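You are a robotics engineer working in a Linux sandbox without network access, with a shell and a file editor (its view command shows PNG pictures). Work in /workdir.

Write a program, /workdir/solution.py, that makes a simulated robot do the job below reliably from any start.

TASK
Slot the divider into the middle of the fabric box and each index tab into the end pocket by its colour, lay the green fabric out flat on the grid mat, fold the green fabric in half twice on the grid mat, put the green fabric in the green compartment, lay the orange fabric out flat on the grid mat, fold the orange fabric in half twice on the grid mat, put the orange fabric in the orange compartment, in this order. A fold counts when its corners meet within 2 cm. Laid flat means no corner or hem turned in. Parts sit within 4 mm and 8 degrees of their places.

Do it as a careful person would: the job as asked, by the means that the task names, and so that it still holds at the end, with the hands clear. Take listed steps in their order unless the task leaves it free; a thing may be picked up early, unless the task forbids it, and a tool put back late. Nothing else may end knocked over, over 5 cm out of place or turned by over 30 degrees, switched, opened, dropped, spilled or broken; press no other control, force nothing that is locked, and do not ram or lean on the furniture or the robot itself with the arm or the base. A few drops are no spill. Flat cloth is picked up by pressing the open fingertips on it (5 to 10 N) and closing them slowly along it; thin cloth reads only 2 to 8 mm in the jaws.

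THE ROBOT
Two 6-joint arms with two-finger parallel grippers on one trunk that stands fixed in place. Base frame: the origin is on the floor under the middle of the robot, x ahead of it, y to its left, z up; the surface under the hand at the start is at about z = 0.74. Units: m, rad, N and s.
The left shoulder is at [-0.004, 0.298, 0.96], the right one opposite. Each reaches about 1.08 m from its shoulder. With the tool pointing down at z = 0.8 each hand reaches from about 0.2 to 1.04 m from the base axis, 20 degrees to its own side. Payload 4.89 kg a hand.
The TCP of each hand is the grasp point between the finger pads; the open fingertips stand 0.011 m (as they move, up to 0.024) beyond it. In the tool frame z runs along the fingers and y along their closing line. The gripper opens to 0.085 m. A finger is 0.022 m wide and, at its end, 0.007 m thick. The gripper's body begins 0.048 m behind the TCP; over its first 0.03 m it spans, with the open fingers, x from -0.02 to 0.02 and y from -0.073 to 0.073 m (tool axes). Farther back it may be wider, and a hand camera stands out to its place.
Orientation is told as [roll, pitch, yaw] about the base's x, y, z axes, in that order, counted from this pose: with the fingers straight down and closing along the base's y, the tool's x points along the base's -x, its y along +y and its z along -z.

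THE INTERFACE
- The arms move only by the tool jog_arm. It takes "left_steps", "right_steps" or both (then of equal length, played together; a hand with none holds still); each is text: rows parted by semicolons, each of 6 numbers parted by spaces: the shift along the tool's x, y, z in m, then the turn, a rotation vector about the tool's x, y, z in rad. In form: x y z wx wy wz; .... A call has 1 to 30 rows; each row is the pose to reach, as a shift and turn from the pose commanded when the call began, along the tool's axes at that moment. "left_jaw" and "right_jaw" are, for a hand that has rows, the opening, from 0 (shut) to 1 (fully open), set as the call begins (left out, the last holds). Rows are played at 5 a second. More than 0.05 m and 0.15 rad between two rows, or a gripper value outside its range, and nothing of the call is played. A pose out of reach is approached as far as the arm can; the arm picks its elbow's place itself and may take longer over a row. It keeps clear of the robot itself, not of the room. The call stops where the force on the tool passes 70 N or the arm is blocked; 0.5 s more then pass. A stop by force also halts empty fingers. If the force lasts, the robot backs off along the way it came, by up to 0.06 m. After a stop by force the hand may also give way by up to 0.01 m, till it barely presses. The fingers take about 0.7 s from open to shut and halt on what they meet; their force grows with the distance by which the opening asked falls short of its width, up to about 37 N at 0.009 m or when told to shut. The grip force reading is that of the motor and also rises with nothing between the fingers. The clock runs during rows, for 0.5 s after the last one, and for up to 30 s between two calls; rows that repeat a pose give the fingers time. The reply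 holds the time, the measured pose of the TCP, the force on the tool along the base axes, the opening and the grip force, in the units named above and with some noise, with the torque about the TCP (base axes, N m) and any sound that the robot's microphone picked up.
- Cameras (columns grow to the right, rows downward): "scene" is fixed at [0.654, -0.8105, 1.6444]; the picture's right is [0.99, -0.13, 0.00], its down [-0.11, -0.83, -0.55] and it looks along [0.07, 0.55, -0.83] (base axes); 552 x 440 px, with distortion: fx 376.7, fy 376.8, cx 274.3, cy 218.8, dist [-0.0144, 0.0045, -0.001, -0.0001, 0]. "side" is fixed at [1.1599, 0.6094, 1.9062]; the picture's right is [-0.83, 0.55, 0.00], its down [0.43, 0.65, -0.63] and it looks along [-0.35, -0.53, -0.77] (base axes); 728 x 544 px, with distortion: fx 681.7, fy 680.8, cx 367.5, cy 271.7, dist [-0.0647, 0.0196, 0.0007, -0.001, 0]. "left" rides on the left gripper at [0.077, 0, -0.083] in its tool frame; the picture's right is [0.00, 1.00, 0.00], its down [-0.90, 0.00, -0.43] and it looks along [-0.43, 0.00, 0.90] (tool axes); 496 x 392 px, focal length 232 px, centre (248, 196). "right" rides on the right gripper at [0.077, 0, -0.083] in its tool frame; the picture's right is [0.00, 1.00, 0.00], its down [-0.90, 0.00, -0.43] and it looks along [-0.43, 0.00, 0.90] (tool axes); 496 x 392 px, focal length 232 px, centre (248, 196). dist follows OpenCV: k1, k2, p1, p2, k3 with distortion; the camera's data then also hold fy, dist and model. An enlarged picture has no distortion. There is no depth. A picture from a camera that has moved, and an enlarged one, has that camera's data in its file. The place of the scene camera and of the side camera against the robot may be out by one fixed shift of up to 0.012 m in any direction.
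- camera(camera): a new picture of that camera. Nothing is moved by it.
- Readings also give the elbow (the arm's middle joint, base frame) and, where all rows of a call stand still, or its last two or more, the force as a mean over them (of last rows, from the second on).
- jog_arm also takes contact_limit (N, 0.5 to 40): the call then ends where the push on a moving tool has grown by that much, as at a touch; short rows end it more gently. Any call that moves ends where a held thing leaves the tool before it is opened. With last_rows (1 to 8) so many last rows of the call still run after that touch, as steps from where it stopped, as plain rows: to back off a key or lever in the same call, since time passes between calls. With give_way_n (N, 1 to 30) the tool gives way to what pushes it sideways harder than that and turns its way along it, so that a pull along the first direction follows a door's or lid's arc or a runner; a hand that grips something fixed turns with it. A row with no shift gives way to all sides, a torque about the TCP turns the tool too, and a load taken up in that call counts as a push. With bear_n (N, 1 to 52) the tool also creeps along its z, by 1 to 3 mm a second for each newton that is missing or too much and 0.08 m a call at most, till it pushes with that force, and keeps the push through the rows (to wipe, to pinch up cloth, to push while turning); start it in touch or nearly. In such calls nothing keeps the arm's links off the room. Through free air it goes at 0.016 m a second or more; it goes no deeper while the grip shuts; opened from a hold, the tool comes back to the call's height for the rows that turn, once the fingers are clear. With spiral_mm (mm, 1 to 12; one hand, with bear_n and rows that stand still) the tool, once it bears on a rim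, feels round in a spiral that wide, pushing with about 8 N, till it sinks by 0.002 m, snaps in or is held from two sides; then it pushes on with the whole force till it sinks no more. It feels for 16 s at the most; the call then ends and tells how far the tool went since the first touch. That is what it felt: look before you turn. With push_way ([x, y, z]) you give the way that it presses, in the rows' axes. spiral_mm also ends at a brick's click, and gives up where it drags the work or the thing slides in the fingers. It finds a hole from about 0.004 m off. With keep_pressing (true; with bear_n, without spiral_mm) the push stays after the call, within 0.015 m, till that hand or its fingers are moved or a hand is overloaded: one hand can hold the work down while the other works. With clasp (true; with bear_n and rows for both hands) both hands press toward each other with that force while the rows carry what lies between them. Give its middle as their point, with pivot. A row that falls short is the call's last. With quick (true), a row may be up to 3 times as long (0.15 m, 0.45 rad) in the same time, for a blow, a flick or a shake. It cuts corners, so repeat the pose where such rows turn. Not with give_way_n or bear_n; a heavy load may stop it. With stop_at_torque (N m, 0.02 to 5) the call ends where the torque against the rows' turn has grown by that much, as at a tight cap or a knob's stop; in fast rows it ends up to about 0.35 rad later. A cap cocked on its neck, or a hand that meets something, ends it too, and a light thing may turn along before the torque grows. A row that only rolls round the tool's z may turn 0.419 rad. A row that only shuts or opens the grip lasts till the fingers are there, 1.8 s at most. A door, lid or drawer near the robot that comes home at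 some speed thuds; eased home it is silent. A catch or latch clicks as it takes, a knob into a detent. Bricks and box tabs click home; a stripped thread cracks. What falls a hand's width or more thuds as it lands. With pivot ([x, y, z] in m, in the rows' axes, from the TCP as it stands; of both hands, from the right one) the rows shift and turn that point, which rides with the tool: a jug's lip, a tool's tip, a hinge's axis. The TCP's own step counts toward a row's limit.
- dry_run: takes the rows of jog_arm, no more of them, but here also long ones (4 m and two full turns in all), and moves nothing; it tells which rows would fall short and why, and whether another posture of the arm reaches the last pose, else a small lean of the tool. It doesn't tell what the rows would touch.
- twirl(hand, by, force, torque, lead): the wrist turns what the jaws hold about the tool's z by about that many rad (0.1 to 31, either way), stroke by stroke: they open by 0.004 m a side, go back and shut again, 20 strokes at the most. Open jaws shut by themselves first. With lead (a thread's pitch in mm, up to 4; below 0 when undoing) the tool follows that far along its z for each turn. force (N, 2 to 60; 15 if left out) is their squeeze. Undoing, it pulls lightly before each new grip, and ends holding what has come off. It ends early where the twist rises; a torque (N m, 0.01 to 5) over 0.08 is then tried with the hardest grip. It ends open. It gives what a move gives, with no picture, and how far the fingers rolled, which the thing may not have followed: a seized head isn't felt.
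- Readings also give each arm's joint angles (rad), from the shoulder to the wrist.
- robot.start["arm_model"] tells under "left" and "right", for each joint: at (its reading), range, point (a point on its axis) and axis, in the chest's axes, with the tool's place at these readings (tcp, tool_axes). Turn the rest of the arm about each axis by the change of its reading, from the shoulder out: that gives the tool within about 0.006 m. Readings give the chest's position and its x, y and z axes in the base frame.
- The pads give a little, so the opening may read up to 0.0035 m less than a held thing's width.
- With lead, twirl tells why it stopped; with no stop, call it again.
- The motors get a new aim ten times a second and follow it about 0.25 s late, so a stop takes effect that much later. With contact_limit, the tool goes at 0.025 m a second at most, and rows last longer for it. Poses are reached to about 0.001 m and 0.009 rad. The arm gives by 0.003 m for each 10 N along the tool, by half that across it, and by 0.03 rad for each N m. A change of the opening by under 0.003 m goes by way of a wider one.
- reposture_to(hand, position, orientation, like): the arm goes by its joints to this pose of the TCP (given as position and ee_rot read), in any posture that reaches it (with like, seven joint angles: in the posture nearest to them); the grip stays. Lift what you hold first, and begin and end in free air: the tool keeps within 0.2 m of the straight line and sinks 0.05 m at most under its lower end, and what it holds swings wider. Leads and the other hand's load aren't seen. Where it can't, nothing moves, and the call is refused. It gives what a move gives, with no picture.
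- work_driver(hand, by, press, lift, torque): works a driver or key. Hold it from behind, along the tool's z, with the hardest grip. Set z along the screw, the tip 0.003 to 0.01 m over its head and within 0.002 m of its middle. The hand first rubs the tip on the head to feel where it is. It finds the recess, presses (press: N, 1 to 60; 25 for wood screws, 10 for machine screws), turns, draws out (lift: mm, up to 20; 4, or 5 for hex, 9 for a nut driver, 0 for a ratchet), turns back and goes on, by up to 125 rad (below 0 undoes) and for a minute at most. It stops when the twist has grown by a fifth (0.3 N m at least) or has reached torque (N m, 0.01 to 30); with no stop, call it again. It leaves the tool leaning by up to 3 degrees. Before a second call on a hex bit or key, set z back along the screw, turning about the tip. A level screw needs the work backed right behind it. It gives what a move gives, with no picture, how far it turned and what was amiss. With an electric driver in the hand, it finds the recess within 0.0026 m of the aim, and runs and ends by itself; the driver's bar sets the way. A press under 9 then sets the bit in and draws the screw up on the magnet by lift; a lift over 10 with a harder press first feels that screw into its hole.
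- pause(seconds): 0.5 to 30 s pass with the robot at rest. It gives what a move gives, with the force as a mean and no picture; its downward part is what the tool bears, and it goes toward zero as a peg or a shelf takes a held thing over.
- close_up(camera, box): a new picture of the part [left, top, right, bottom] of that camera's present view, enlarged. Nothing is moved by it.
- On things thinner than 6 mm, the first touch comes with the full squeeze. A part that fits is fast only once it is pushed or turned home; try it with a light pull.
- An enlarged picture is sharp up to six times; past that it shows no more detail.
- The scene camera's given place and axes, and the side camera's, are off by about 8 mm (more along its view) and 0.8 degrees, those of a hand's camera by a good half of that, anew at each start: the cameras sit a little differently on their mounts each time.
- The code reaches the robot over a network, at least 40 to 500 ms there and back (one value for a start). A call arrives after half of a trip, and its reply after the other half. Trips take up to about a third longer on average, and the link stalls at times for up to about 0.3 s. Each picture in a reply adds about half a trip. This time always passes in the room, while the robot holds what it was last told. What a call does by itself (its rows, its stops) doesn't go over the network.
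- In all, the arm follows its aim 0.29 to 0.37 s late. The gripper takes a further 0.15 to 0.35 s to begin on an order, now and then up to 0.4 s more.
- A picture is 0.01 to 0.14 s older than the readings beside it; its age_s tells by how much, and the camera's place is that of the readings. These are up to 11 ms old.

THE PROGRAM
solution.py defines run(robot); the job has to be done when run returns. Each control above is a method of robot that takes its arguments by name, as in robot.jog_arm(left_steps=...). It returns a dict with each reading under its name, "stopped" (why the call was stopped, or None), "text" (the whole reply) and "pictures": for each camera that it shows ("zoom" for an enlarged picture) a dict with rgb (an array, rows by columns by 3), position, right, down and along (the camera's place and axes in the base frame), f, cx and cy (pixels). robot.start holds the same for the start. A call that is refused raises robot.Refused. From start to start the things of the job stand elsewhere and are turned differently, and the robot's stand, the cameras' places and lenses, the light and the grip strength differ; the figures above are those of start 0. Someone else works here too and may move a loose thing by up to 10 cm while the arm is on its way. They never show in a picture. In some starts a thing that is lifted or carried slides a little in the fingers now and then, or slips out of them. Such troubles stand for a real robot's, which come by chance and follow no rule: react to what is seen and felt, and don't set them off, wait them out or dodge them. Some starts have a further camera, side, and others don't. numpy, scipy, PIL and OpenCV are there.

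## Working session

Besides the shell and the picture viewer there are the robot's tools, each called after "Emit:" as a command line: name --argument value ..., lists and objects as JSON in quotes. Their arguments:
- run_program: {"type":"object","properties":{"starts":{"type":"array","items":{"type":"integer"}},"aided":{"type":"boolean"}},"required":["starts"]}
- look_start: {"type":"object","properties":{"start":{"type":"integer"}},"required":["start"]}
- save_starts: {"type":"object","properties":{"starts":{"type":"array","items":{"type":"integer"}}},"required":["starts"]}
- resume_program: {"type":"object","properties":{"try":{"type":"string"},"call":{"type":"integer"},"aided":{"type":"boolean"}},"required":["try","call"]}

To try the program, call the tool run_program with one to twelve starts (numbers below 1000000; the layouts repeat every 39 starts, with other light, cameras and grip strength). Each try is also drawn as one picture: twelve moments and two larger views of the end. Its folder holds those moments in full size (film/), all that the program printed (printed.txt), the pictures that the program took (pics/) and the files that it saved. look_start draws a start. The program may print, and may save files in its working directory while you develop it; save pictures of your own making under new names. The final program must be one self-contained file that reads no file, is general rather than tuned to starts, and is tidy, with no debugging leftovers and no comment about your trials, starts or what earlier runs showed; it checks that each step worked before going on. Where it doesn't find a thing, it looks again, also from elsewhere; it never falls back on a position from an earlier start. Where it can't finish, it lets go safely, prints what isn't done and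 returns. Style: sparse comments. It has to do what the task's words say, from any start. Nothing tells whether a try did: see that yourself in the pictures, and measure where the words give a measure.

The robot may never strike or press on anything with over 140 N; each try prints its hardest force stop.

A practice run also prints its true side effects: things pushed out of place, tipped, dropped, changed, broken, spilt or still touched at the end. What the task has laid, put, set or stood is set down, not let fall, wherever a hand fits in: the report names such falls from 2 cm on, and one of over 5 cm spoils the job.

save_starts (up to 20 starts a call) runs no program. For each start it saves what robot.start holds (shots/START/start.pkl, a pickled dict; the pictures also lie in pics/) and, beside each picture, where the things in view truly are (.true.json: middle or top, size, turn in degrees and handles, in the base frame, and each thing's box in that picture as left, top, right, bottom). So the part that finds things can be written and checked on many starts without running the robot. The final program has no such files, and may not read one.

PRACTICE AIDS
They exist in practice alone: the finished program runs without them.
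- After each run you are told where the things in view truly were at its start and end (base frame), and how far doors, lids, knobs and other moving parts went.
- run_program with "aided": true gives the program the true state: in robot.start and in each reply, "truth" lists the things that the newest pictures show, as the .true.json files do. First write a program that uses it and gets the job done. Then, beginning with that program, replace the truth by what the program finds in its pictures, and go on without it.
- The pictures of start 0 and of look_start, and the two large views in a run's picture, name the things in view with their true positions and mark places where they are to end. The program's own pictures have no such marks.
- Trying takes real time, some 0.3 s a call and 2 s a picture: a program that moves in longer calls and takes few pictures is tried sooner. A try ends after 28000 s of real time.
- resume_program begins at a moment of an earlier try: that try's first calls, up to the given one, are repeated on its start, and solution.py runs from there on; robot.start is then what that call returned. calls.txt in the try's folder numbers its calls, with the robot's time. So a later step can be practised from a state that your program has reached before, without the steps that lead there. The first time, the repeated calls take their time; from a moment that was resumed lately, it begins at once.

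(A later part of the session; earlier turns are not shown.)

```bash
cd /workdir; sed -n 278,376p src/40_fabric.py; cat src/50_job.py; cat src/dev.py; cat body.py
```

```text
                self.part(opening + 0.04 if opening else FULL_OPEN)
                return [(point, point + flaw.outward * opening / 2, point + 0.077 * flaw.outward, bool(opening))]
        return []

    def slide(self, point, stops, closing=None):
        """Slides the fabric under the pressed fingertips; each stop is a place for the point, and a turn."""
        swings = [0.0] + [swing for _, swing in stops]
        if closing is None:
            closing = turn(-(min(swings) + max(swings)) / 2 * UP) @ self.mat.R[:, 1]
        way = lambda _: [{'right': (place, turn(swing * UP) @ closing)} for place, swing in stops]
        self.press(self.choose({'right': (point, closing)}, way), 0.06)
        (p, R), rows, last = self.body.pose('right'), [], np.zeros(3)
        for place, swing in stops:
            goal = np.r_[(place - point)[:2], swing]
            count = 3 + int(max(norm((goal - last)[:2]) / 0.008, abs(goal[2] - last[2]) / 0.08))
            rows += [last + s * (goal - last) for s in np.r_[eased(count), 1]]
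            last = goal
        self.body.play({'right': [(p + at_height(row, 0.0), turn(row[2] * UP) @ R) for row in rows]}, bear_n=PRESS)
        self.withdraw()

    def centre(self, cloth):
        """Brings the fabric to the middle of the mat, square with it."""
        corners = cloth.quad()[0]
        askew = wrap(bearing(corners[1] - corners[0]) - bearing(self.mat.R[:, 0]), np.pi / 2)
        note('shift', self.mat.local(corners.mean(0))[:2].round(3), '%.2f' % askew)
        self.slide(corners.mean(0), [(self.mat.place([-0.005, 0, 0]), -askew)])

    def scrape(self, cloth):
        """Slides the worst flaw out over the table's edge, where what is tucked in drops free, and draws it back."""
        flaw, middle = cloth.flaws()[0], cloth.quad()[0].mean(0)
        reach = (flaw.rim - middle) @ flaw.outward
        swing = wrap(bearing(-self.mat.R[:, 0]) - bearing(flaw.outward) + 0.4) - 0.4
        out = self.cell.brink + 2 * max(flaw.gap, cloth.faults().short - 0.005) + 0.035 - reach
        back, square = np.clip(out - 0.12, 0.0, 0.03), np.pi / 4 * (reach > 0.145)
        note('scrape', self.mat.local(flaw.rim)[:2].round(2), '%.0f %.0f %.2f %.3f' % (1000 * flaw.size, 1000 * flaw.gap, swing, out))
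        mark([(middle, middle, flaw.rim, True)], 'strokes')
        stops = [(back - 0.02, -0.02, 0.1 * swing), (back - 0.02, -0.02, swing), (-min(out, 0.12), -0.02, swing),
                 (back * np.cos(square) - 0.005, back * np.sin(square), swing + square)]
        self.slide(middle - back * flaw.outward, [(self.mat.place([u, v, 0]), angle) for u, v, angle in stops])

    def overhang(self, cloth):
        return (np.abs(self.mat.local(cloth.edge)[:, :2]) - MAT / 2).max()

    def iron(self, cloth):
        done = []
        for flaw in cloth.flaws():
            if len(done) < 3 and (flaw.size > 0.008 or not done) and all(norm(flaw.foot - stroke[0]) > 0.07 for stroke in done):
                note('flaw', self.mat.local(flaw.foot)[:2].round(2), '%.0f %.0f' % (1000 * flaw.size, 1000 * flaw.astride))
                done += self.smooth(flaw)
        mark(done, 'strokes')

    def let_go(self, opening=0.03):
        self.body.stay(self.held, 4, opening)
        self.withdraw()

    def withdraw(self):
        poses = {hand: self.body.pose(hand) for hand in self.held}
        self.body.sweep({hand: [self.body.in_reach(hand, p - 0.06 * R[:, 2], R)] for hand, (p, R) in poses.items()}, 0.15)
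        self.left_at, self.held = [self.tip(hand) for hand in self.held], {}

    def set_down(self):
        """Lays whatever is still held on the mat and opens the fingers."""
        body = self.body
        empty = [hand for hand in self.held if not HOLDING < body.width(hand) < 0.02]
        self.left_at = [self.tip(hand) for hand in self.held] or self.left_at
        self.held = {hand: grip for hand, grip in self.held.items() if hand not in empty}
        if empty:
            body.sweep({hand: [raised(body.pose(hand), 0.05)] for hand in empty}, jaws={hand: PLEAT for hand in empty})
        if not self.held:
            return
        with contextlib.suppress(Trouble):
            if len(self.held) == 1:
                body.travel({hand: self.cell.park(hand) for hand in HANDS if hand not in self.held})
        middle = np.mean([self.tip(hand) for hand in self.held], axis=0)
        goals = self.mat.place([[-0.08, 0.08, max(middle[2] - self.mat.p[2], 0.05)], [-0.08, -0.04 * (len(self.held) == 1), 0.012]])
        body.sweep({hand: [(body.pose(hand)[0] + goal - middle, body.pose(hand)[1]) for goal in goals] for hand in self.held}, 0.15)
        self.let_go()

    def tauten(self, most):
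        """Draws the hands apart till the cloth pulls; gives how far they have parted."""
        p, R = self.body.pose('right')
        away = level(self.tip('right') - self.tip('left'))
        self.body.play({'right': [(p + away * s, R) for s in np.arange(0.004, max(most, 0.01), 0.004)]}, contact_limit=2.0)
        self.check_hold()
        note('taut %.3f %.3f %.1f' % (norm(self.tip('right') - self.tip('left')), norm(self.body.pose('right')[0] - p), (self.body.force('left') - self.body.force('right')) @ away / 2))
        return (self.body.pose('right')[0] - p) @ away

    def lay_out(self, grips, course):
        """Hangs the fabric from both hands, taut, and lays it down."""
        self.pinch(grips)
        course.span -= 0.008
        self.carry(course.rising(0.3), ease=True)
        course.span += self.tauten(0.35 - course.span) - 0.005
        self.carry(course.sinking()[:1], ease=True)
        self.carry(course.sinking()[1:] + course.landing(DRAW), 0.14)
        self.land(course.lead * course.end.R[:, 0])

    def hang_out(self, spots):
        """Hangs the fabric from the right hand by its best spot, and trails it across the mat."""


# ---------------------------------------------------------------- the job

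def run(robot):
    cell = Cell(robot)
    fitter, fabrics = Fitter(cell), []
    left = ['slot in the %s' % NAMES[name] for name in PARTS] + ['spread, fold and stow the %s fabric' % colour for colour in COMPARTMENTS]
    try:
        cell.find_mat()
        for name in PARTS:
            fitter.slot(name)
            left.pop(0)
        for colour in COMPARTMENTS:
            fabrics.append(Fabric(cell, colour))
            fabrics[-1].put_away()
            left.pop(0)
    except Exception as trouble:
        note('GAVE UP', traceback.format_exc())
        print('Stopped: %s. Not done: %s.' % (trouble, '; '.join(left)))
    for worker in [fitter] + fabrics:
        with contextlib.suppress(Trouble):
            worker.set_down()
    with contextlib.suppress(Trouble):
        cell.body.travel({hand: cell.park(hand) for hand in HANDS}, dict.fromkeys(HANDS, FULL_OPEN))
    if not left:
        print('All done.')

import os, pickle, time, sys, traceback
START=int(os.getcwd().split('start')[-1].split('_')[0]) if 'start' in os.getcwd() else 0
np.set_printoptions(precision=4,suppress=True,linewidth=200)
LOG=[]; T0=time.time(); BODY=[]
def note(*a):
    with open('notes.txt','a') as f: print('[%d %.0f #%d]'%(BODY[0].robot._n if BODY else 0,BODY[0].now['time'] if BODY else 0,len(LOG)),*a,file=f)
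_init=Body.__init__
TRUTH=[None]
class Spy:
    def __init__(s,r): s.r=r
    def __getattr__(s,k):
        f=getattr(s.r,k)
        if k not in('camera','close_up'): return f
        def g(**a):
            x=f(**a); TRUTH[0]=x.get('truth'); return x
        return g
def init(s,r): _init(s,Spy(r)); BODY[:]=[s]
Body.__init__=init
_look=Eyes.look
def look(self,camera,points=None,margin=0.02,tag=''):
    v=_look(self,camera,points,margin); d=dict(v.__dict__); d['known']={}; d['rgb']=cv2.imencode('.jpg',v.rgb,[cv2.IMWRITE_JPEG_QUALITY,92])[1]; f=sys._getframe(1)
    if f.f_code.co_name=='look_down': tag='slant' if np.any(f.f_locals['slant']) else 'survey'
    while f.f_code.co_name in('view_of','<listcomp>','look_down'): f=f.f_back
    LOG.append(dict(truth=TRUTH[0],tag=tag or f.f_code.co_name,cam=camera,view=d,colour=getattr(f.f_locals.get('self'),'colour',None),name=f.f_locals.get('name'),read={k:x for k,x in self.body.now.items() if k not in('pictures','text')}))
    v.index=len(LOG)-1
    return v
Eyes.look=look
_fit=fit
def fit(views,shape,frame,spread,reaches,others=()):
    r=_fit(views,shape,frame,spread,reaches,others); nm=lambda s:([k for k in PARTS if PARTS[k] is s]+['box']*(s is BOX)+[s.bounds])[0]
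    if views and hasattr(views[-1],'index'): LOG[views[-1].index].setdefault('fits',[]).append(dict(views=[(v.index,v.p,v.R) for v in views],shape=nm(shape),guess=frame.pose,spread=spread,reaches=reaches,others=[(nm(s),f.pose) for s,f in others],got=r[0].pose,share=r[1]))
    return r
def savelog(): pickle.dump(LOG,open('log.pkl','wb'))
def thing(tr,name):
    for t in tr or []:
        if t['name']==name: return t
def mark(x,key='grips'):
    for e in LOG[::-1]:
        if e['tag']=='survey': e[key]=x; break
_play=Body.play
def play(self,paths,jaws=None,**o):
    r=_play(self,paths,jaws,**o)
    for h,pa in paths.items():
        p,R=self.pose(h); dp=norm(p-pa[-1][0]); dr=norm(rotvec(R.T@pa[-1][1]))
        if 'contact_limit' not in o and (r or ((dp>0.008 or dr>0.04) and 'bear_n' not in o)): note('OFF',h,'%.4f %.3f'%(dp,dr),r)
    return r
Body.play=play

CAP=[1e9]
class TimeUp(Exception): pass
def gaps(colour,folds):
    t=thing(TRUTH[0],colour+' fabric')
    if not t or 'corners' not in t: return None
    c=np.array(t['corners']); D=np.linalg.norm(c[:,None]-c,axis=2)*1000
    if folds==0: return np.array([D[i,(i+1)%4] for i in range(4)]+[D[0,2],D[1,3],(t['top_z']-.74)*1000]).round()
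    if folds==1: return np.array(min([D[0,1],D[2,3]],[D[1,2],D[3,0]],key=sum)).round()
    return np.array([D.max(),D[0,1],D[2,3],D[1,2],D[3,0]]).round()
def report(f,c,folds):
    g=None
    if folds==3:
        t=thing(TRUTH[0],f.colour+' fabric'); LOG[-1]['floor']=f.floor().pose
        note('STOWED',f.colour,g,t and ((f.floor().local(t['centre'])*1000).round(),(f.floor().local(t['corners']).mean(0)*1000).round(),t['top_z']),(c.sides*1000).round(),'%.2f'%c.fill,c.is_neat())
    elif folds is not None: note('FOLD%d'%folds,f.colour,(np.r_[c.misfit(*FOLDED[folds][:2]),c.peak()]*1000).round(),c.fits(FOLDED[folds]),(f.mat.local(c.quad()[0])[:,:2]*1000).round().astype(int).tolist())
    else: note('cloth %.4f'%c.area,*(((np.array(c.faults())*1000).round(),'FLAT'*bool(f.is_flat(c))) if c.area>.045 else ()))
    mark(folds,'folds')
    if f.body.now['time']>CAP[0]+200*(folds is not None or bool(f.is_flat(c))) and folds!=3: raise TimeUp()
def truly(f,name,frame):
    t=thing(TRUTH[0],NAMES[name])
    return t and ('err',(1000*(frame.place(PARTS[name].middle)-t['centre'])).round(),t['tilt'])

_run=run
def run(robot):
    CAP[0]=1300
    try: _run(robot); note('END')
    except Exception: note(traceback.format_exc())
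    savelog()
```

```bash
cd /workdir; cat src/30_cloth.py; cat tools/s30.py tools/s31.py
```

```text
# ---------------------------------------------------------------- seeing the fabrics

SIDE = 0.245
DEPTH = 0.032
MARGIN = 0.02
EDGE = 0.011
Faults = collections.namedtuple('Faults', 'short long ragged ear curl peak')
Rectangle = collections.namedtuple('Rectangle', 'length width short long ragged')
SMOOTH = Faults(0.015, 0.018, 0.011, 0.0062, 0.010, 0.012)
FLAT = Faults(0.02, 0.018, 0.012, 0.0076, 0.011, 0.013)


def dyed(view, colour):
    red, blue, bright = view.tones()
    if colour == 'green':
        return (red < -0.13) & (blue < -0.06) & (bright > 12)
    return (red > 0.22) & (blue < -0.08) & (blue > -1.55 * red) & (bright > 12)


def cloth_mask(view, colour, near, allowed=True):
    """The fabric's pixels: its dyed squares or stripes, and the pale threads among them."""
    mm = view.scale(near) / 1000
    core = morph(dyed(view, colour) & allowed, cv2.MORPH_OPEN, 0.6 * mm)
    fringe = morph(core, cv2.MORPH_DILATE, 5.5 * mm)
    bluish = view.tones()[1] > 0.11
    around = [cv2.GaussianBlur((m & ~fringe).astype(np.float32), (0, 0), 4 * mm) for m in (bluish, ~bluish)]
    mask = morph(core, cv2.MORPH_CLOSE, 6 * mm) | (fringe & (around[0] > 4 * around[1]))
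    return morph(mask & ~bluish, cv2.MORPH_CLOSE, 1.2 * mm)


def fit_line(points):
    """A point on the line through most of the points, and its direction in their order."""
    x, y, px, py = cv2.fitLine(points[:, :2].astype(np.float32) * 1000, cv2.DIST_HUBER, 1.0, 0.01, 0.01).ravel()
    along = np.array([x, y, 0.0])
    return np.array([px / 1000, py / 1000, points[0, 2]]), along * np.sign(along @ (points[-1] - points[0]))


def crossing(first, second):
    (p, a), (q, b) = first, second
    return p + a * np.cross(q - p, b)[2] / np.cross(a, b)[2]


class Corner:
    """Where two hems meet, or would meet if the tip were not turned in."""

    def __init__(self, tip, inward, index, missing=0.0, merit=0.0):
        self.tip, self.inward, self.index, self.missing, self.merit = tip, inward, index, missing, merit

    def side(self, sense):
        """The direction of the hem that leaves the corner in this sense round the outline."""
        return turn(-sense * np.pi / 4 * UP) @ self.inward


Spot = collections.namedtuple('Spot', 'point closing bulk index merit corner')
Flaw = collections.namedtuple('Flaw', 'size foot outward astride rim gap')


class Cloth:
    """A fabric as it lies in one picture: its outline, hems and corners."""

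    def __init__(self, view, colour, near, half=0.27, free=None):
        self.chart = chart = Chart(near, (half, half), 0.001)
        mask = chart.draw(view, cloth_mask(view, colour, near)) > 0.5
        patches = blobs(mask if free is None else mask & free(chart.points), 400)
        if not patches:
            raise Trouble('the %s fabric is not in view' % colour)
        self.mask = ndimage.binary_fill_holes(patches[0])
        self.area = self.mask.sum() * chart.step ** 2
        self.middle = chart.points[self.mask].mean(0)
        edge = outline(self.mask)[::-1]
        run = np.r_[0, np.cumsum(np.linalg.norm(np.diff(edge, axis=0), axis=1))]
        edge = np.column_stack([np.interp(np.arange(run[-1]), run, c) for c in edge.T])
        self.edge = chart.place(ndimage.gaussian_filter1d(edge, 1.0, axis=0, mode='wrap'))
        self.seen = view.inside(view.project(self.edge), 3) & (np.abs(self.edge - near).max(1) < half - 0.004)
        self.read_weave(view)
        self.corners = self.find_corners()

    def read_weave(self, view):
        """Marks the stretches of the outline that run with the pattern, as hems do and most folds do not."""
        ink = self.chart.draw(view, np.log(view.rgb[..., 2] + 4.0))
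        self.ink = ink = cv2.GaussianBlur(ink, (0, 0), 1.0) - cv2.GaussianBlur(ink, (0, 0), 6.0)
        slope = (cv2.Sobel(ink, -1, 1, 0) + 1j * cv2.Sobel(ink, -1, 0, 1)) * morph(self.mask, cv2.MORPH_ERODE, 3)
        weave = np.abs(slope) ** 2 * np.exp(4j * np.angle(slope))
        cells = self.chart.cell(self.edge)
        local = sum(k * sample(cv2.GaussianBlur(part, (0, 0), 6), cells) for k, part in ((1, weave.real), (1j, weave.imag)))
        along = np.roll(self.edge, -7, 0) - np.roll(self.edge, 7, 0)
        slant = np.abs(wrap(np.arctan2(along[:, 1], along[:, 0]) - np.angle(local) / 4, np.pi / 2))
        self.hem = (slant < 0.25) & self.seen
        self.grain = np.angle(weave.sum()) / 4

    def evenness(self, tip, first, second):
        """How much of the pattern inside a corner is explained by threads along its two hems."""
        steps = np.arange(0.0, 0.032, 0.001)
        patch = sample(self.ink, self.chart.cell(tip + steps[:, None, None] * first + steps[:, None] * second))
        return float((patch.mean(0).var() + patch.mean(1).var()) / (patch.var() + 1e-6))

    def stretch(self, first, last):
        return np.arange(first, last) % len(self.edge)

    def find_corners(self):
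        along = np.roll(self.edge, -8, 0) - np.roll(self.edge, 8, 0)
        before, after = np.roll(along, 22, 0), np.roll(along, -22, 0)
        self.bend = bend = np.arctan2(np.cross(before, after)[:, 2], (before * after).sum(1))
        found = []
        for i in np.flatnonzero((bend > 0.7) & self.seen)[::3]:
            for gap, length in ((4, 24), (6, 44), (16, 40), (28, 40)):
                sides = self.stretch(i - gap - length, i - gap), self.stretch(i + gap, i + gap + length)
                hem = min(self.hem[side].mean() for side in sides)
                if hem < 0.6:
                    continue
                lines = [fit_line(self.edge[side]) for side in sides]
                if np.cross(lines[0][1], lines[1][1])[2] < 0.92:
                    continue
                tip, inward = crossing(*lines), unit(lines[1][1] - lines[0][1])
                ragged = max(np.abs(np.cross(self.edge[side] - p, a)[:, 2]).mean() for side, (p, a) in zip(sides, lines))
                missing = max(((self.edge[self.stretch(i - gap, i + gap)] - tip) @ inward).min(), 0.0)
                even = self.evenness(tip + inward * (0.01 + missing), -lines[0][1], lines[1][1])
                merit = hem * np.sqrt(even) * min(1.0, 0.6 + length / 100) - 150 * ragged - 10 * missing
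                found.append(Corner(tip, inward, i, missing, merit))
        corners = []
        for corner in sorted(found, key=lambda c: -c.merit):
            if corner.merit > 0.1 and all(norm(corner.tip - c.tip) > 0.04 for c in corners):
                corners.append(corner)
        return corners

    def spot(self, index):
        """A point of the outline, with the directions along it and into the cloth."""
        point, along = fit_line(self.edge[self.stretch(index - 14, index + 15)])
        return point, along, np.cross(UP, along)

    def add_relief(self, views, mat):
        """Measures how high the fabric stands over the mat."""
        low, high = self.edge.min(0), self.edge.max(0)
        self.map = Chart(at_height((low + high) / 2, mat.p[2]), (high - low)[:2] / 2 + 0.03, 0.0012)
        height, cost = relief(views, self.map, np.arange(-0.006, 0.0301, 0.0012))
        cloth = sample(morph(self.mask, cv2.MORPH_DILATE, 12), self.chart.cell(self.map.points), 0)
        bare = ~cloth & (np.abs(mat.local(self.map.points)[..., :2]) < MAT / 2 - 0.008).all(-1) & (np.abs(height) < 0.004)
        terms = (self.map.points - self.middle) * [1, 1, 0] + UP
        if bare.sum() > 2000:
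            known = terms[bare][::20]
            plane = least_squares(lambda x: np.r_[known @ x - height[bare][::20], 0.3 * x[:2]], np.zeros(3), loss='cauchy', f_scale=0.0004).x
            height -= terms @ plane
        self.height = np.where(cost < 0.3, height, 0.03)

    def under(self, point, closing):
        """The share of the fingertips that would be on the cloth at a pinch, and how high the cloth is there."""
        patch = point + np.linspace(-0.024, 0.024, 13)[:, None, None] * closing + np.linspace(-0.012, 0.012, 7)[:, None] * np.cross(UP, closing)
        on = sample(self.mask, self.chart.cell(patch), 0)
        heights = sample(self.height, self.map.cell(patch))[on]
        return min(on[:2].mean(), on[-2:].mean()), np.median(heights) if on.any() else 0.0

    def spots(self):
        """Places to pinch; the best take a single layer at a true corner, the next best at a hem or a pointed tip."""
        found = []
        for corner, sense in itertools.product(self.corners, (1, -1)):
            point = corner.tip + corner.side(sense) * (MARGIN + 1.4 * corner.missing) + corner.side(-sense) * DEPTH
            found.append((0.7, Spot(point, corner.side(-sense), corner.inward, corner.index, 0.5 + 0.5 * corner.merit, True)))
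        sharpness = np.linalg.norm(np.roll(self.edge, 35, 0) + np.roll(self.edge, -35, 0) - 2 * self.edge, axis=1) / 0.07
        for i in np.flatnonzero((sharpness > 0.72) & (sharpness == ndimage.maximum_filter1d(sharpness, 60, mode='wrap')) & self.seen):
            inward = unit(self.edge[self.stretch(i - 35, i + 36)].mean(0) - self.edge[i])
            if sample(self.mask, self.chart.cell(self.edge[i] + 0.02 * inward[None]), 0)[0]:
                found.append((0.2, Spot(self.edge[i] + 0.028 * inward, inward, inward, i, 0.7, True)))
                found.append((0.0, Spot(self.edge[i] + 0.018 * inward, np.cross(UP, inward), inward, i, 0.65, True)))
        for i in range(0, len(self.edge), 12):
            point, along, inward = self.spot(i)
            near = self.stretch(i - 20, i + 21)
            straight = np.abs((self.edge[near] - point) @ inward).max() < 0.004
            merit = 0.25 + 0.35 * self.hem[near].mean() * straight
            if self.seen[near].all():
                found.append((0.7, Spot(point + DEPTH * inward, inward, inward, i, merit, False)))
                if straight:
                    found.append((0.7, Spot(point + EDGE * inward, along, inward, i, merit - 0.1, False)))
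        spots = []
        for least, spot in found:
            cover, height = self.under(spot.point, spot.closing)
            if cover >= least:
                spots.append(spot._replace(merit=spot.merit * np.interp(height, [0.003, 0.005, 0.009, 0.02], [1, 0.85, 0.55, 0.25])))
        return spots

    def share_hem(self, first, second):
        """Whether one straight hem runs between two spots."""
        count = len(self.edge)
        start, end = min((first.index, second.index), (second.index, first.index), key=lambda ends: (ends[1] - ends[0]) % count)
        length = (end - start) % count
        return 60 < length < 1100 * norm(self.edge[end] - self.edge[start]) and self.hem[self.stretch(start, start + length)].mean() > 0.55

    def quad(self):
        """The corners of the four straight sides that fit the outline, and how far it strays from them."""
        points = cv2.boxPoints(cv2.minAreaRect(self.edge[:, :2].astype(np.float32)))
        points = np.column_stack([points, np.full(4, self.edge[0, 2])])
        lines = []
        for a, b in zip(points, np.roll(points, -1, 0)):
            off = np.abs(np.cross(self.edge - a, unit(b - a))[:, 2])
            share = (self.edge - a) @ (b - a) / norm(b - a) ** 2
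            side = self.edge[(off < 0.035) & (np.abs(share - 0.5) < 0.4)]
            lines.append(fit_line(side if len(side) > 20 else np.array([a, b])))
        points = np.array([crossing(a, b) for a, b in zip(lines, lines[1:] + lines[:1])])
        stray = np.min([np.abs(np.cross(self.edge - p, along)[:, 2]) for p, along in lines], axis=0).max()
        return points, max(stray, np.linalg.norm(self.edge[:, None] - points, axis=2).min(0).max() - 0.003)

    def peak(self):
        """How high the cloth stands at the most, specks aside."""
        inside = sample(morph(self.mask, cv2.MORPH_ERODE, 4), self.chart.cell(self.map.points), 0)
        return np.percentile(self.height[inside], 99.5)

    def tip(self, corner):
        """How much of a corner is missing, going by the hems next to it, and how high it stands."""
        gaps = np.linalg.norm(self.edge - corner, axis=1)
        i = int(gaps.argmin())
        lines = [fit_line(self.edge[self.stretch(i + a, i + b)]) for a, b in ((-55, -16), (16, 55))]
        ear = np.linalg.norm(self.edge[self.stretch(i - 16, i + 17)] - crossing(*lines), axis=1).min()
        inside = sample(morph(self.mask, cv2.MORPH_ERODE, 2), self.chart.cell(self.map.points), 0)
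        heights = self.height[inside & (np.linalg.norm(self.map.points - self.edge[i], axis=2) < 0.025)]
        return np.clip(ear, gaps[i] - 0.008, gaps[i] + 0.009), np.percentile(heights, 90) if len(heights) else 0.0

    def flaws(self):
        """Ridges and turned-in places near the rim, worst first, each with its inner foot and the way out."""
        corners, found = self.quad()[0], []
        depths, middle = np.arange(0.0, 0.13, 0.002), corners.mean(0)
        for a, b in zip(corners, np.roll(corners, -1, 0)):
            along, out = unit(b - a), np.cross(unit(b - a), UP)
            stations = [(a + along * s, out * np.sign(out @ (a - middle))) for s in np.linspace(0.02, norm(b - a) - 0.02, 7)]
            for k, (point, outward) in enumerate([(a, unit(a - middle))] + stations):
                strip = point - depths[:, None, None] * outward + np.linspace(-0.008, 0.008, 5)[:, None] * np.cross(UP, outward)
                on = sample(self.mask, self.chart.cell(strip), 0)
                heights = (sample(self.height, self.map.cell(strip)) * on).mean(1)
                gap = int(on[:, 2].argmax())
                top = int(heights[:38].argmax())
                first = min(max(top + 4, 2 * gap + 2), 45)
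                rough = np.array([heights[i:i + 8].max() for i in range(first, 52)])
                foot = first + int((np.maximum(rough, 0.004) + 0.0001 * np.arange(len(rough))).argmin())
                size = (heights[top] - 1.5 * max(rough[foot - first] - 0.003, 0)) * (1.0 if k in (1, 7) else 0.8)
                missing = depths[gap] if k else self.tip(a)[0]
                size += (0.7 if k else 2.0) * max(missing - 0.004, 0)
                rims = [i for i in range(gap + 1, top - 5) if heights[i:i + 4].max() < 0.0045 and on[i:i + 4].all() and foot - i < 28 and heights[top] > 0.006]
                if on[foot:foot + 8].all():
                    found.append(Flaw(size, point - depths[foot] * outward, outward, depths[foot - rims[-1] - 4] if rims else 0.0, point, missing))
        return sorted(found, key=lambda flaw: -flaw.size)

    def is_square(self):
        short, long, stray = self.misfit(SIDE, SIDE)
        return self.area > 0.046 and short < 0.065 and long < 0.03 and stray < 0.05

    def misfit(self, length, width):
        """How much the shortest side lacks and the longest has in excess, against a rectangle, and how ragged they are."""
        points, stray = self.quad()
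        sides = np.linalg.norm(points - np.roll(points, 1, 0), axis=1)
        excess = sides - np.tile([length, width] if sides[::2].sum() > sides[1::2].sum() else [width, length], 2)
        return -excess.min(), excess.max(), stray

    def faults(self):
        return Faults(*self.misfit(SIDE, SIDE), *np.max([self.tip(corner) for corner in self.quad()[0]], axis=0), self.peak())

    def roughness(self, limits=SMOOTH):
        """By how much the outline and the relief exceed those of a flat square."""
        return np.maximum(np.subtract(self.faults(), limits), 0).sum()

    def is_flat(self, limits):
        return self.seen.all() and self.is_square() and self.roughness(limits) == 0

    def fits(self, shape):
        return self.seen.all() and np.less(self.misfit(*shape[:2]), shape[2:]).all()


class Contents:
    """A fabric in a compartment of its own colour, told from the floor by its pale threads."""

    def __init__(self, view, colour, floor):
        chart = Chart(floor.p + 0.008 * UP, (0.082, 0.086), 0.001, bearing(floor.R[:, 0]))
        red, blue, _ = view.tones()
        dye = chart.draw(view, -red if colour == 'green' else red)
        pale = (np.abs(dye) < 0.2) & (chart.draw(view, np.abs(blue)) < 0.19) & (cv2.morphologyEx(dye, cv2.MORPH_BLACKHAT, disc(5)) > 0.1)
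        patches = blobs(morph(np.pad(morph(pale, cv2.MORPH_OPEN, 1), 20), cv2.MORPH_CLOSE, 10)[20:-20, 20:-20], 1500)
        self.middle, self.sides, self.fill = None, np.zeros(2), 0.0
        if patches:
            mask = ndimage.binary_fill_holes(patches[0])
            self.middle = chart.points[mask].mean(0)
            self.sides = np.sort(cv2.minAreaRect(outline(mask).astype(np.float32))[1]) * chart.step
            self.fill = mask.sum() * chart.step ** 2 / self.sides.prod()

    def is_neat(self):
        return self.sides[0] > 0.1 and self.sides[1] < 0.138 and self.fill > 0.8
from lib import *
# s30.py run start:idx,idx,...   top views charted round (-.07,.04)
ims=[];lab=[];W=int(os.environ.get('W',300));H=float(os.environ.get('H',.17))
for a in sys.argv[2:]:
    n,ks=a.split(':'); L=log(sys.argv[1]+'_start'+n)
    for k in map(int,ks.split(',')):
        j=max(i for i in range(k) if L[i]['tag'] in('survey','look_in')); v=asview(L[j])
        c,h=(L[j]['floor'][0],.1) if 'floor' in L[j] else (MATF.place([-.07,.04,0]),H)
        ch=Chart(c,(h,h),h/(W//2),np.radians(-9)); ims.append(ch.draw(v,v.rgb).astype(np.uint8)[::-1]); lab.append('%s #%d'%(n,k))
mont(ims,int(os.environ.get('C',5)),W,W,'../view/a.png',lab)
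from lib import *
# s31.py run starts : packet on the mat (turned like the stowed one) and stowed, per stow
ims=[];lab=[];W=int(os.environ.get('W',300))
for n in sys.argv[2:]:
    L=log(sys.argv[1]+'_start'+n)
    for j,e in enumerate(L):
        if e['tag']=='look_in' and 'floor' in e:
            i=max(i for i in range(j) if L[i]['tag']=='survey')
            if os.environ.get('B') and not any(x['tag']=='b3' for x in L[i-7:i]): continue
            v=asview(L[i]); c=Cloth(v,e['colour'],MATF.place([-.04,.04,.002])).middle
            ch=Chart(at_height(c,.745),(.085,.085),.085/(W//2),np.radians(81)); ims.append(ch.draw(v,v.rgb).astype(np.uint8)[::-1]); lab.append(n)
            v=asview(e); ch=Chart(e['floor'][0]+.005*UP,(.085,.085),.085/(W//2),np.radians(-9)); ims.append(ch.draw(v,v.rgb).astype(np.uint8)[::-1]); lab.append('')
ims=[np.clip(i*(190/np.percentile(i,99)),0,255).astype(np.uint8) for i in ims]
mont(ims,int(os.environ.get('C',6)),W,W,'../view/a.png',lab)
```

```bash
cd /workdir; for n in 202 204 205 206 207 209 210; do echo "=== $n"; grep -E 'FOLD|TROUB|LOST|STOW|OFF|nipped' runs/031_start$n/notes.txt | cut -c1-130; done
```

```text
=== 202
[157 267 #41] FOLD0 green [14. -1.  8.  6.] True [[28, -73], [31, 158], [-204, 166], [-206, -78]]
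[170 296 #44] FOLD1 green [ 1.  7.  5. 14.] True [[31, -84], [36, 160], [-89, 166], [-86, -80]]
[181 318 #47] FOLD1 green [ 5.  4.  4. 14.] True [[34, -22], [45, 95], [-200, 108], [-207, -14]]
[192 335 #50] FOLD1 green [ 7.  4.  4. 14.] True [[29, -17], [37, 100], [-207, 107], [-209, -15]]
[205 364 #53] FOLD2 green [-0.  4.  4. 18.] True [[44, -17], [42, 106], [-80, 105], [-82, -18]]
[214 381 #54] nipped 2.3
[222 400 #55] STOWED green None None [122. 128.] 0.90 True
[363 674 #81] FOLD0 orange [10. -1.  7.  7.] True [[33, -81], [32, 154], [-209, 165], [-205, -79]]
[376 705 #84] FOLD1 orange [ 5.  6.  5. 15.] True [[39, -82], [35, 158], [-88, 161], [-80, -90]]
[387 724 #87] FOLD1 orange [-0.  4.  5. 11.] True [[35, -27], [42, 92], [-204, 109], [-210, -13]]
[398 740 #90] FOLD1 orange [-1.  3.  4. 11.] True [[35, -23], [39, 96], [-208, 108], [-210, -14]]
[411 767 #93] FOLD2 orange [ 1.  3.  4. 16.] True [[47, -24], [51, 97], [-74, 103], [-78, -22]]
[420 788 #94] nipped 3.2
[428 807 #95] STOWED orange None None [107. 133.] 0.82 True
=== 204
[167 290 #41] FOLD0 green [12. -3.  7.  7.] True [[25, -80], [31, 161], [-210, 162], [-208, -75]]
[180 320 #44] FOLD1 green [ 2.  5.  6. 12.] True [[23, -88], [36, 159], [-87, 166], [-92, -80]]
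[191 340 #47] FOLD1 green [ 2.  4.  8. 12.] True [[33, -26], [46, 91], [-202, 109], [-210, -11]]
[202 357 #50] FOLD1 green [ 2.  3.  8. 12.] True [[32, -21], [42, 97], [-206, 108], [-211, -12]]
[215 385 #53] FOLD2 green [ 1.  7.  3. 20.] True [[42, -22], [45, 100], [-76, 107], [-87, -17]]
[224 403 #54] nipped 2.7
[232 423 #55] STOWED green None None [122. 130.] 0.90 True
[368 693 #84] FOLD0 orange [12.  2.  8.  4.] True [[37, -76], [24, 163], [-209, 165], [-210, -77]]
[381 723 #87] FOLD1 orange [ 7.  7.  8. 13.] True [[38, -75], [30, 163], [-93, 164], [-82, -87]]
[392 743 #90] FOLD1 orange [ 7.  4.  7. 12.] True [[31, -26], [34, 96], [-204, 109], [-213, -11]]
[403 760 #93] FOLD1 orange [ 8.  4.  6. 12.] True [[33, -21], [32, 101], [-205, 107], [-212, -13]]
[416 790 #96] FOLD2 orange [ 0.  7. 10. 16.] True [[44, -23], [40, 107], [-81, 105], [-84, -16]]
[425 810 #97] nipped 4.1
[433 830 #98] STOWED orange None None [114. 129.] 0.83 True
=== 205
[88 135 #24] TROUBLE the seat of the orange index tab is out of reach
[211 351 #54] FOLD0 green [19. -2.  8.  5.] True [[23, -62], [38, 165], [-204, 164], [-202, -79]]
[224 379 #57] FOLD1 green [ 9.  4.  6. 15.] True [[27, -69], [44, 166], [-77, 175], [-90, -67]]
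[235 399 #60] FOLD1 green [ 6.  4.  5. 14.] True [[31, -23], [35, 96], [-206, 106], [-207, -16]]
[248 426 #63] FOLD2 green [ 3.  5.  5. 24.] True [[37, -23], [43, 96], [-80, 106], [-90, -21]]
[257 447 #64] nipped 8.2
[265 466 #65] STOWED green None None [120. 128.] 0.90 True
[284 493 #70] TROUBLE the pinch missed the orange fabric
[499 924 #104] FOLD0 orange [9. 1. 6. 8.] True [[33, -82], [30, 158], [-206, 166], [-204, -79]]
[512 954 #107] FOLD1 orange [ 2.  4.  6. 10.] True [[33, -88], [33, 156], [-88, 164], [-87, -85]]
[523 974 #110] FOLD1 orange [14.  4.  5. 14.] True [[24, -37], [52, 81], [-192, 114], [-205, -6]]
[534 990 #113] FOLD1 orange [12.  3.  4. 13.] True [[24, -23], [37, 97], [-206, 108], [-209, -13]]
[547 1018 #116] FOLD2 orange [-0.  7.  6. 20.] True [[42, -26], [49, 96], [-76, 107], [-87, -17]]
[556 1038 #117] nipped 3.2
[564 1058 #118] STOWED orange None None [116. 133.] 0.88 True
=== 206
[102 175 #29] OFF left 0.0049 0.005 stopped in row 2 (right hand): the held thing left the tool; the commanded pose is now the mea
[102 175 #29] OFF right 0.0036 0.006 stopped in row 2 (right hand): the held thing left the tool; the commanded pose is now the me
[107 188 #29] TROUBLE the pinch missed the green fabric
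[174 320 #42] FOLD0 green [11. -2.  7.  8.] True [[30, -74], [32, 169], [-204, 164], [-204, -74]]
[187 350 #45] FOLD1 green [ 1.  6.  4. 13.] True [[37, -69], [30, 175], [-88, 167], [-87, -79]]
[198 371 #48] FOLD1 green [ 0.  4.  4. 11.] True [[36, -28], [39, 94], [-207, 107], [-208, -12]]
[211 400 #51] FOLD2 green [ 0.  4.  5. 22.] True [[41, -29], [47, 94], [-75, 98], [-84, -27]]
[220 420 #52] nipped 2.3
[228 441 #53] STOWED green None None [123. 124.] 0.91 True
[331 654 #73] FOLD0 orange [14.  1. 11. 10.] True [[26, -83], [34, 147], [-212, 161], [-207, -72]]
[344 684 #76] FOLD1 orange [12.  5.  4. 15.] True [[32, -85], [31, 149], [-91, 157], [-85, -91]]
[355 704 #79] FOLD1 orange [ 6.  3.  4. 14.] True [[29, -25], [35, 93], [-203, 107], [-214, -13]]
[366 721 #82] FOLD1 orange [ 5.  4.  5. 14.] True [[28, -20], [34, 97], [-206, 107], [-212, -15]]
[379 750 #85] FOLD2 orange [-0.  5.  4. 21.] True [[41, -22], [40, 102], [-83, 107], [-82, -20]]
[388 772 #86] nipped 3.2
[396 793 #87] STOWED orange None None [113. 126.] 0.83 True
=== 207
[186 338 #44] FOLD0 green [24.  0.  6.  8.] True [[27, -76], [33, 162], [-207, 164], [-194, -81]]
[199 367 #47] FOLD1 green [ 3.  7.  5. 14.] True [[26, -76], [35, 166], [-90, 164], [-90, -82]]
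[210 388 #50] FOLD1 green [ 2.  7.  6. 14.] True [[37, -20], [35, 97], [-207, 114], [-208, -12]]
[223 416 #53] FOLD2 green [ 3.  6.  5. 25.] True [[43, -23], [52, 96], [-75, 105], [-83, -23]]
[232 437 #54] nipped 8.3
[233 438 #54] OFF left 0.0793 0.078 stopped in row 5 (left hand): the held thing left the tool; the commanded pose is now the meas
[233 438 #54] TROUBLE the green fabric is not in the fingers
[242 453 #58] STOWED green None None [0. 0.] 0.00 False
[248 460 #61] FOLD2 green [ 2.  4.  5. 24.] True [[47, -27], [60, 93], [-65, 104], [-76, -22]]
[257 478 #62] nipped 2.6
[265 497 #63] STOWED green None None [121. 126.] 0.91 True
[407 784 #92] FOLD0 orange [12.  3.  7. 11.] True [[39, -63], [25, 173], [-210, 161], [-209, -72]]
[420 813 #95] FOLD1 orange [ 7.  6.  4. 11.] True [[39, -65], [29, 173], [-91, 174], [-85, -71]]
[431 833 #98] FOLD1 orange [ 3.  6.  7. 10.] True [[33, -25], [40, 99], [-202, 108], [-208, -10]]
[442 850 #101] FOLD1 orange [5. 6. 7. 9.] True [[30, -20], [36, 104], [-207, 106], [-210, -13]]
[455 878 #104] FOLD2 orange [-1.  7.  9. 17.] True [[43, -24], [44, 105], [-80, 108], [-82, -15]]
[464 901 #105] nipped 2.3
[472 922 #106] STOWED orange None None [114. 126.] 0.87 True
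=== 209
[159 286 #39] FOLD0 green [11. -1.  5.  5.] True [[34, -81], [32, 162], [-202, 166], [-200, -78]]
[172 315 #42] FOLD1 green [ 1.  7.  4. 10.] True [[39, -80], [32, 163], [-91, 164], [-80, -88]]
[183 336 #45] FOLD1 green [1. 3. 3. 9.] True [[38, -24], [42, 97], [-202, 109], [-208, -11]]
[194 352 #48] FOLD1 green [ 1.  3.  3. 10.] True [[36, -20], [38, 100], [-206, 107], [-210, -14]]
[207 381 #51] FOLD2 green [ 1.  4.  3. 15.] True [[43, -20], [45, 100], [-78, 107], [-81, -19]]
[216 399 #52] nipped 2.9
[224 420 #53] STOWED green None None [123. 130.] 0.93 True
[244 454 #58] TROUBLE the pinch missed the orange fabric
[378 719 #82] FOLD0 orange [11. -3.  5.  7.] True [[30, -74], [32, 165], [-210, 166], [-205, -75]]
[391 750 #85] FOLD1 orange [ 2.  2.  3. 11.] True [[31, -76], [31, 167], [-88, 170], [-88, -77]]
[402 771 #88] FOLD1 orange [ 1.  1.  6. 10.] True [[34, -23], [42, 96], [-201, 111], [-210, -7]]
[413 790 #91] FOLD1 orange [ 2.  1.  8. 10.] True [[33, -19], [37, 100], [-206, 106], [-212, -12]]
[426 819 #94] FOLD2 orange [-0.  5.  4. 25.] True [[41, -19], [44, 104], [-79, 105], [-86, -17]]
[435 837 #95] nipped 8.6
[449 867 #99] STOWED orange None None [120. 130.] 0.82 True
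=== 210
[181 315 #41] FOLD0 green [21. -3.  6.  9.] True [[28, -64], [24, 178], [-200, 164], [-208, -75]]
[194 343 #44] FOLD1 green [ 5.  5. 12. 21.] True [[30, -68], [28, 173], [-91, 179], [-93, -69]]
[205 362 #47] FOLD1 green [ 3.  3. 10. 21.] True [[38, -24], [43, 97], [-199, 107], [-210, -12]]
[216 376 #50] FOLD1 green [ 4.  4. 10. 21.] True [[36, -21], [38, 101], [-203, 106], [-212, -13]]
[227 391 #53] FOLD1 green [ 6.  4.  9. 21.] True [[34, -20], [35, 102], [-204, 105], [-212, -14]]
[238 406 #56] FOLD1 green [ 7.  3.  9. 21.] True [[33, -19], [34, 102], [-204, 105], [-211, -14]]
[249 421 #59] FOLD1 green [ 8.  4.  9. 21.] True [[31, -19], [32, 103], [-205, 106], [-212, -14]]
[262 448 #62] FOLD2 green [-2.  8.  7. 16.] True [[47, -19], [44, 106], [-79, 107], [-83, -18]]
[271 467 #63] nipped 3.3
[279 486 #64] STOWED green None None [122. 125.] 0.92 True
[299 515 #69] TROUBLE the pinch missed the orange fabric
[417 734 #93] FOLD0 orange [ 7. -0.  5.  7.] True [[37, -72], [31, 166], [-208, 164], [-208, -76]]
[430 761 #96] FOLD1 orange [ 8.  6.  3. 10.] True [[41, -73], [38, 163], [-86, 168], [-81, -81]]
[441 782 #99] FOLD1 orange [5. 4. 3. 9.] True [[35, -26], [38, 96], [-202, 107], [-212, -14]]
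[452 797 #102] FOLD1 orange [5. 4. 3. 9.] True [[34, -22], [36, 100], [-204, 107], [-212, -14]]
[463 813 #105] FOLD1 orange [6. 4. 4. 9.] True [[33, -21], [34, 101], [-205, 107], [-213, -14]]
[476 840 #108] FOLD2 orange [ 1.  5.  6. 18.] True [[45, -23], [43, 104], [-78, 107], [-81, -18]]
[485 859 #109] nipped 2.5
[493 878 #110] STOWED orange None None [117. 132.] 0.86 True
```

```bash
cd /workdir/tools; W=240 C=8 python s31.py 031 201 202 203 204 205 206 207 209 210
```

```text
(no output)
```

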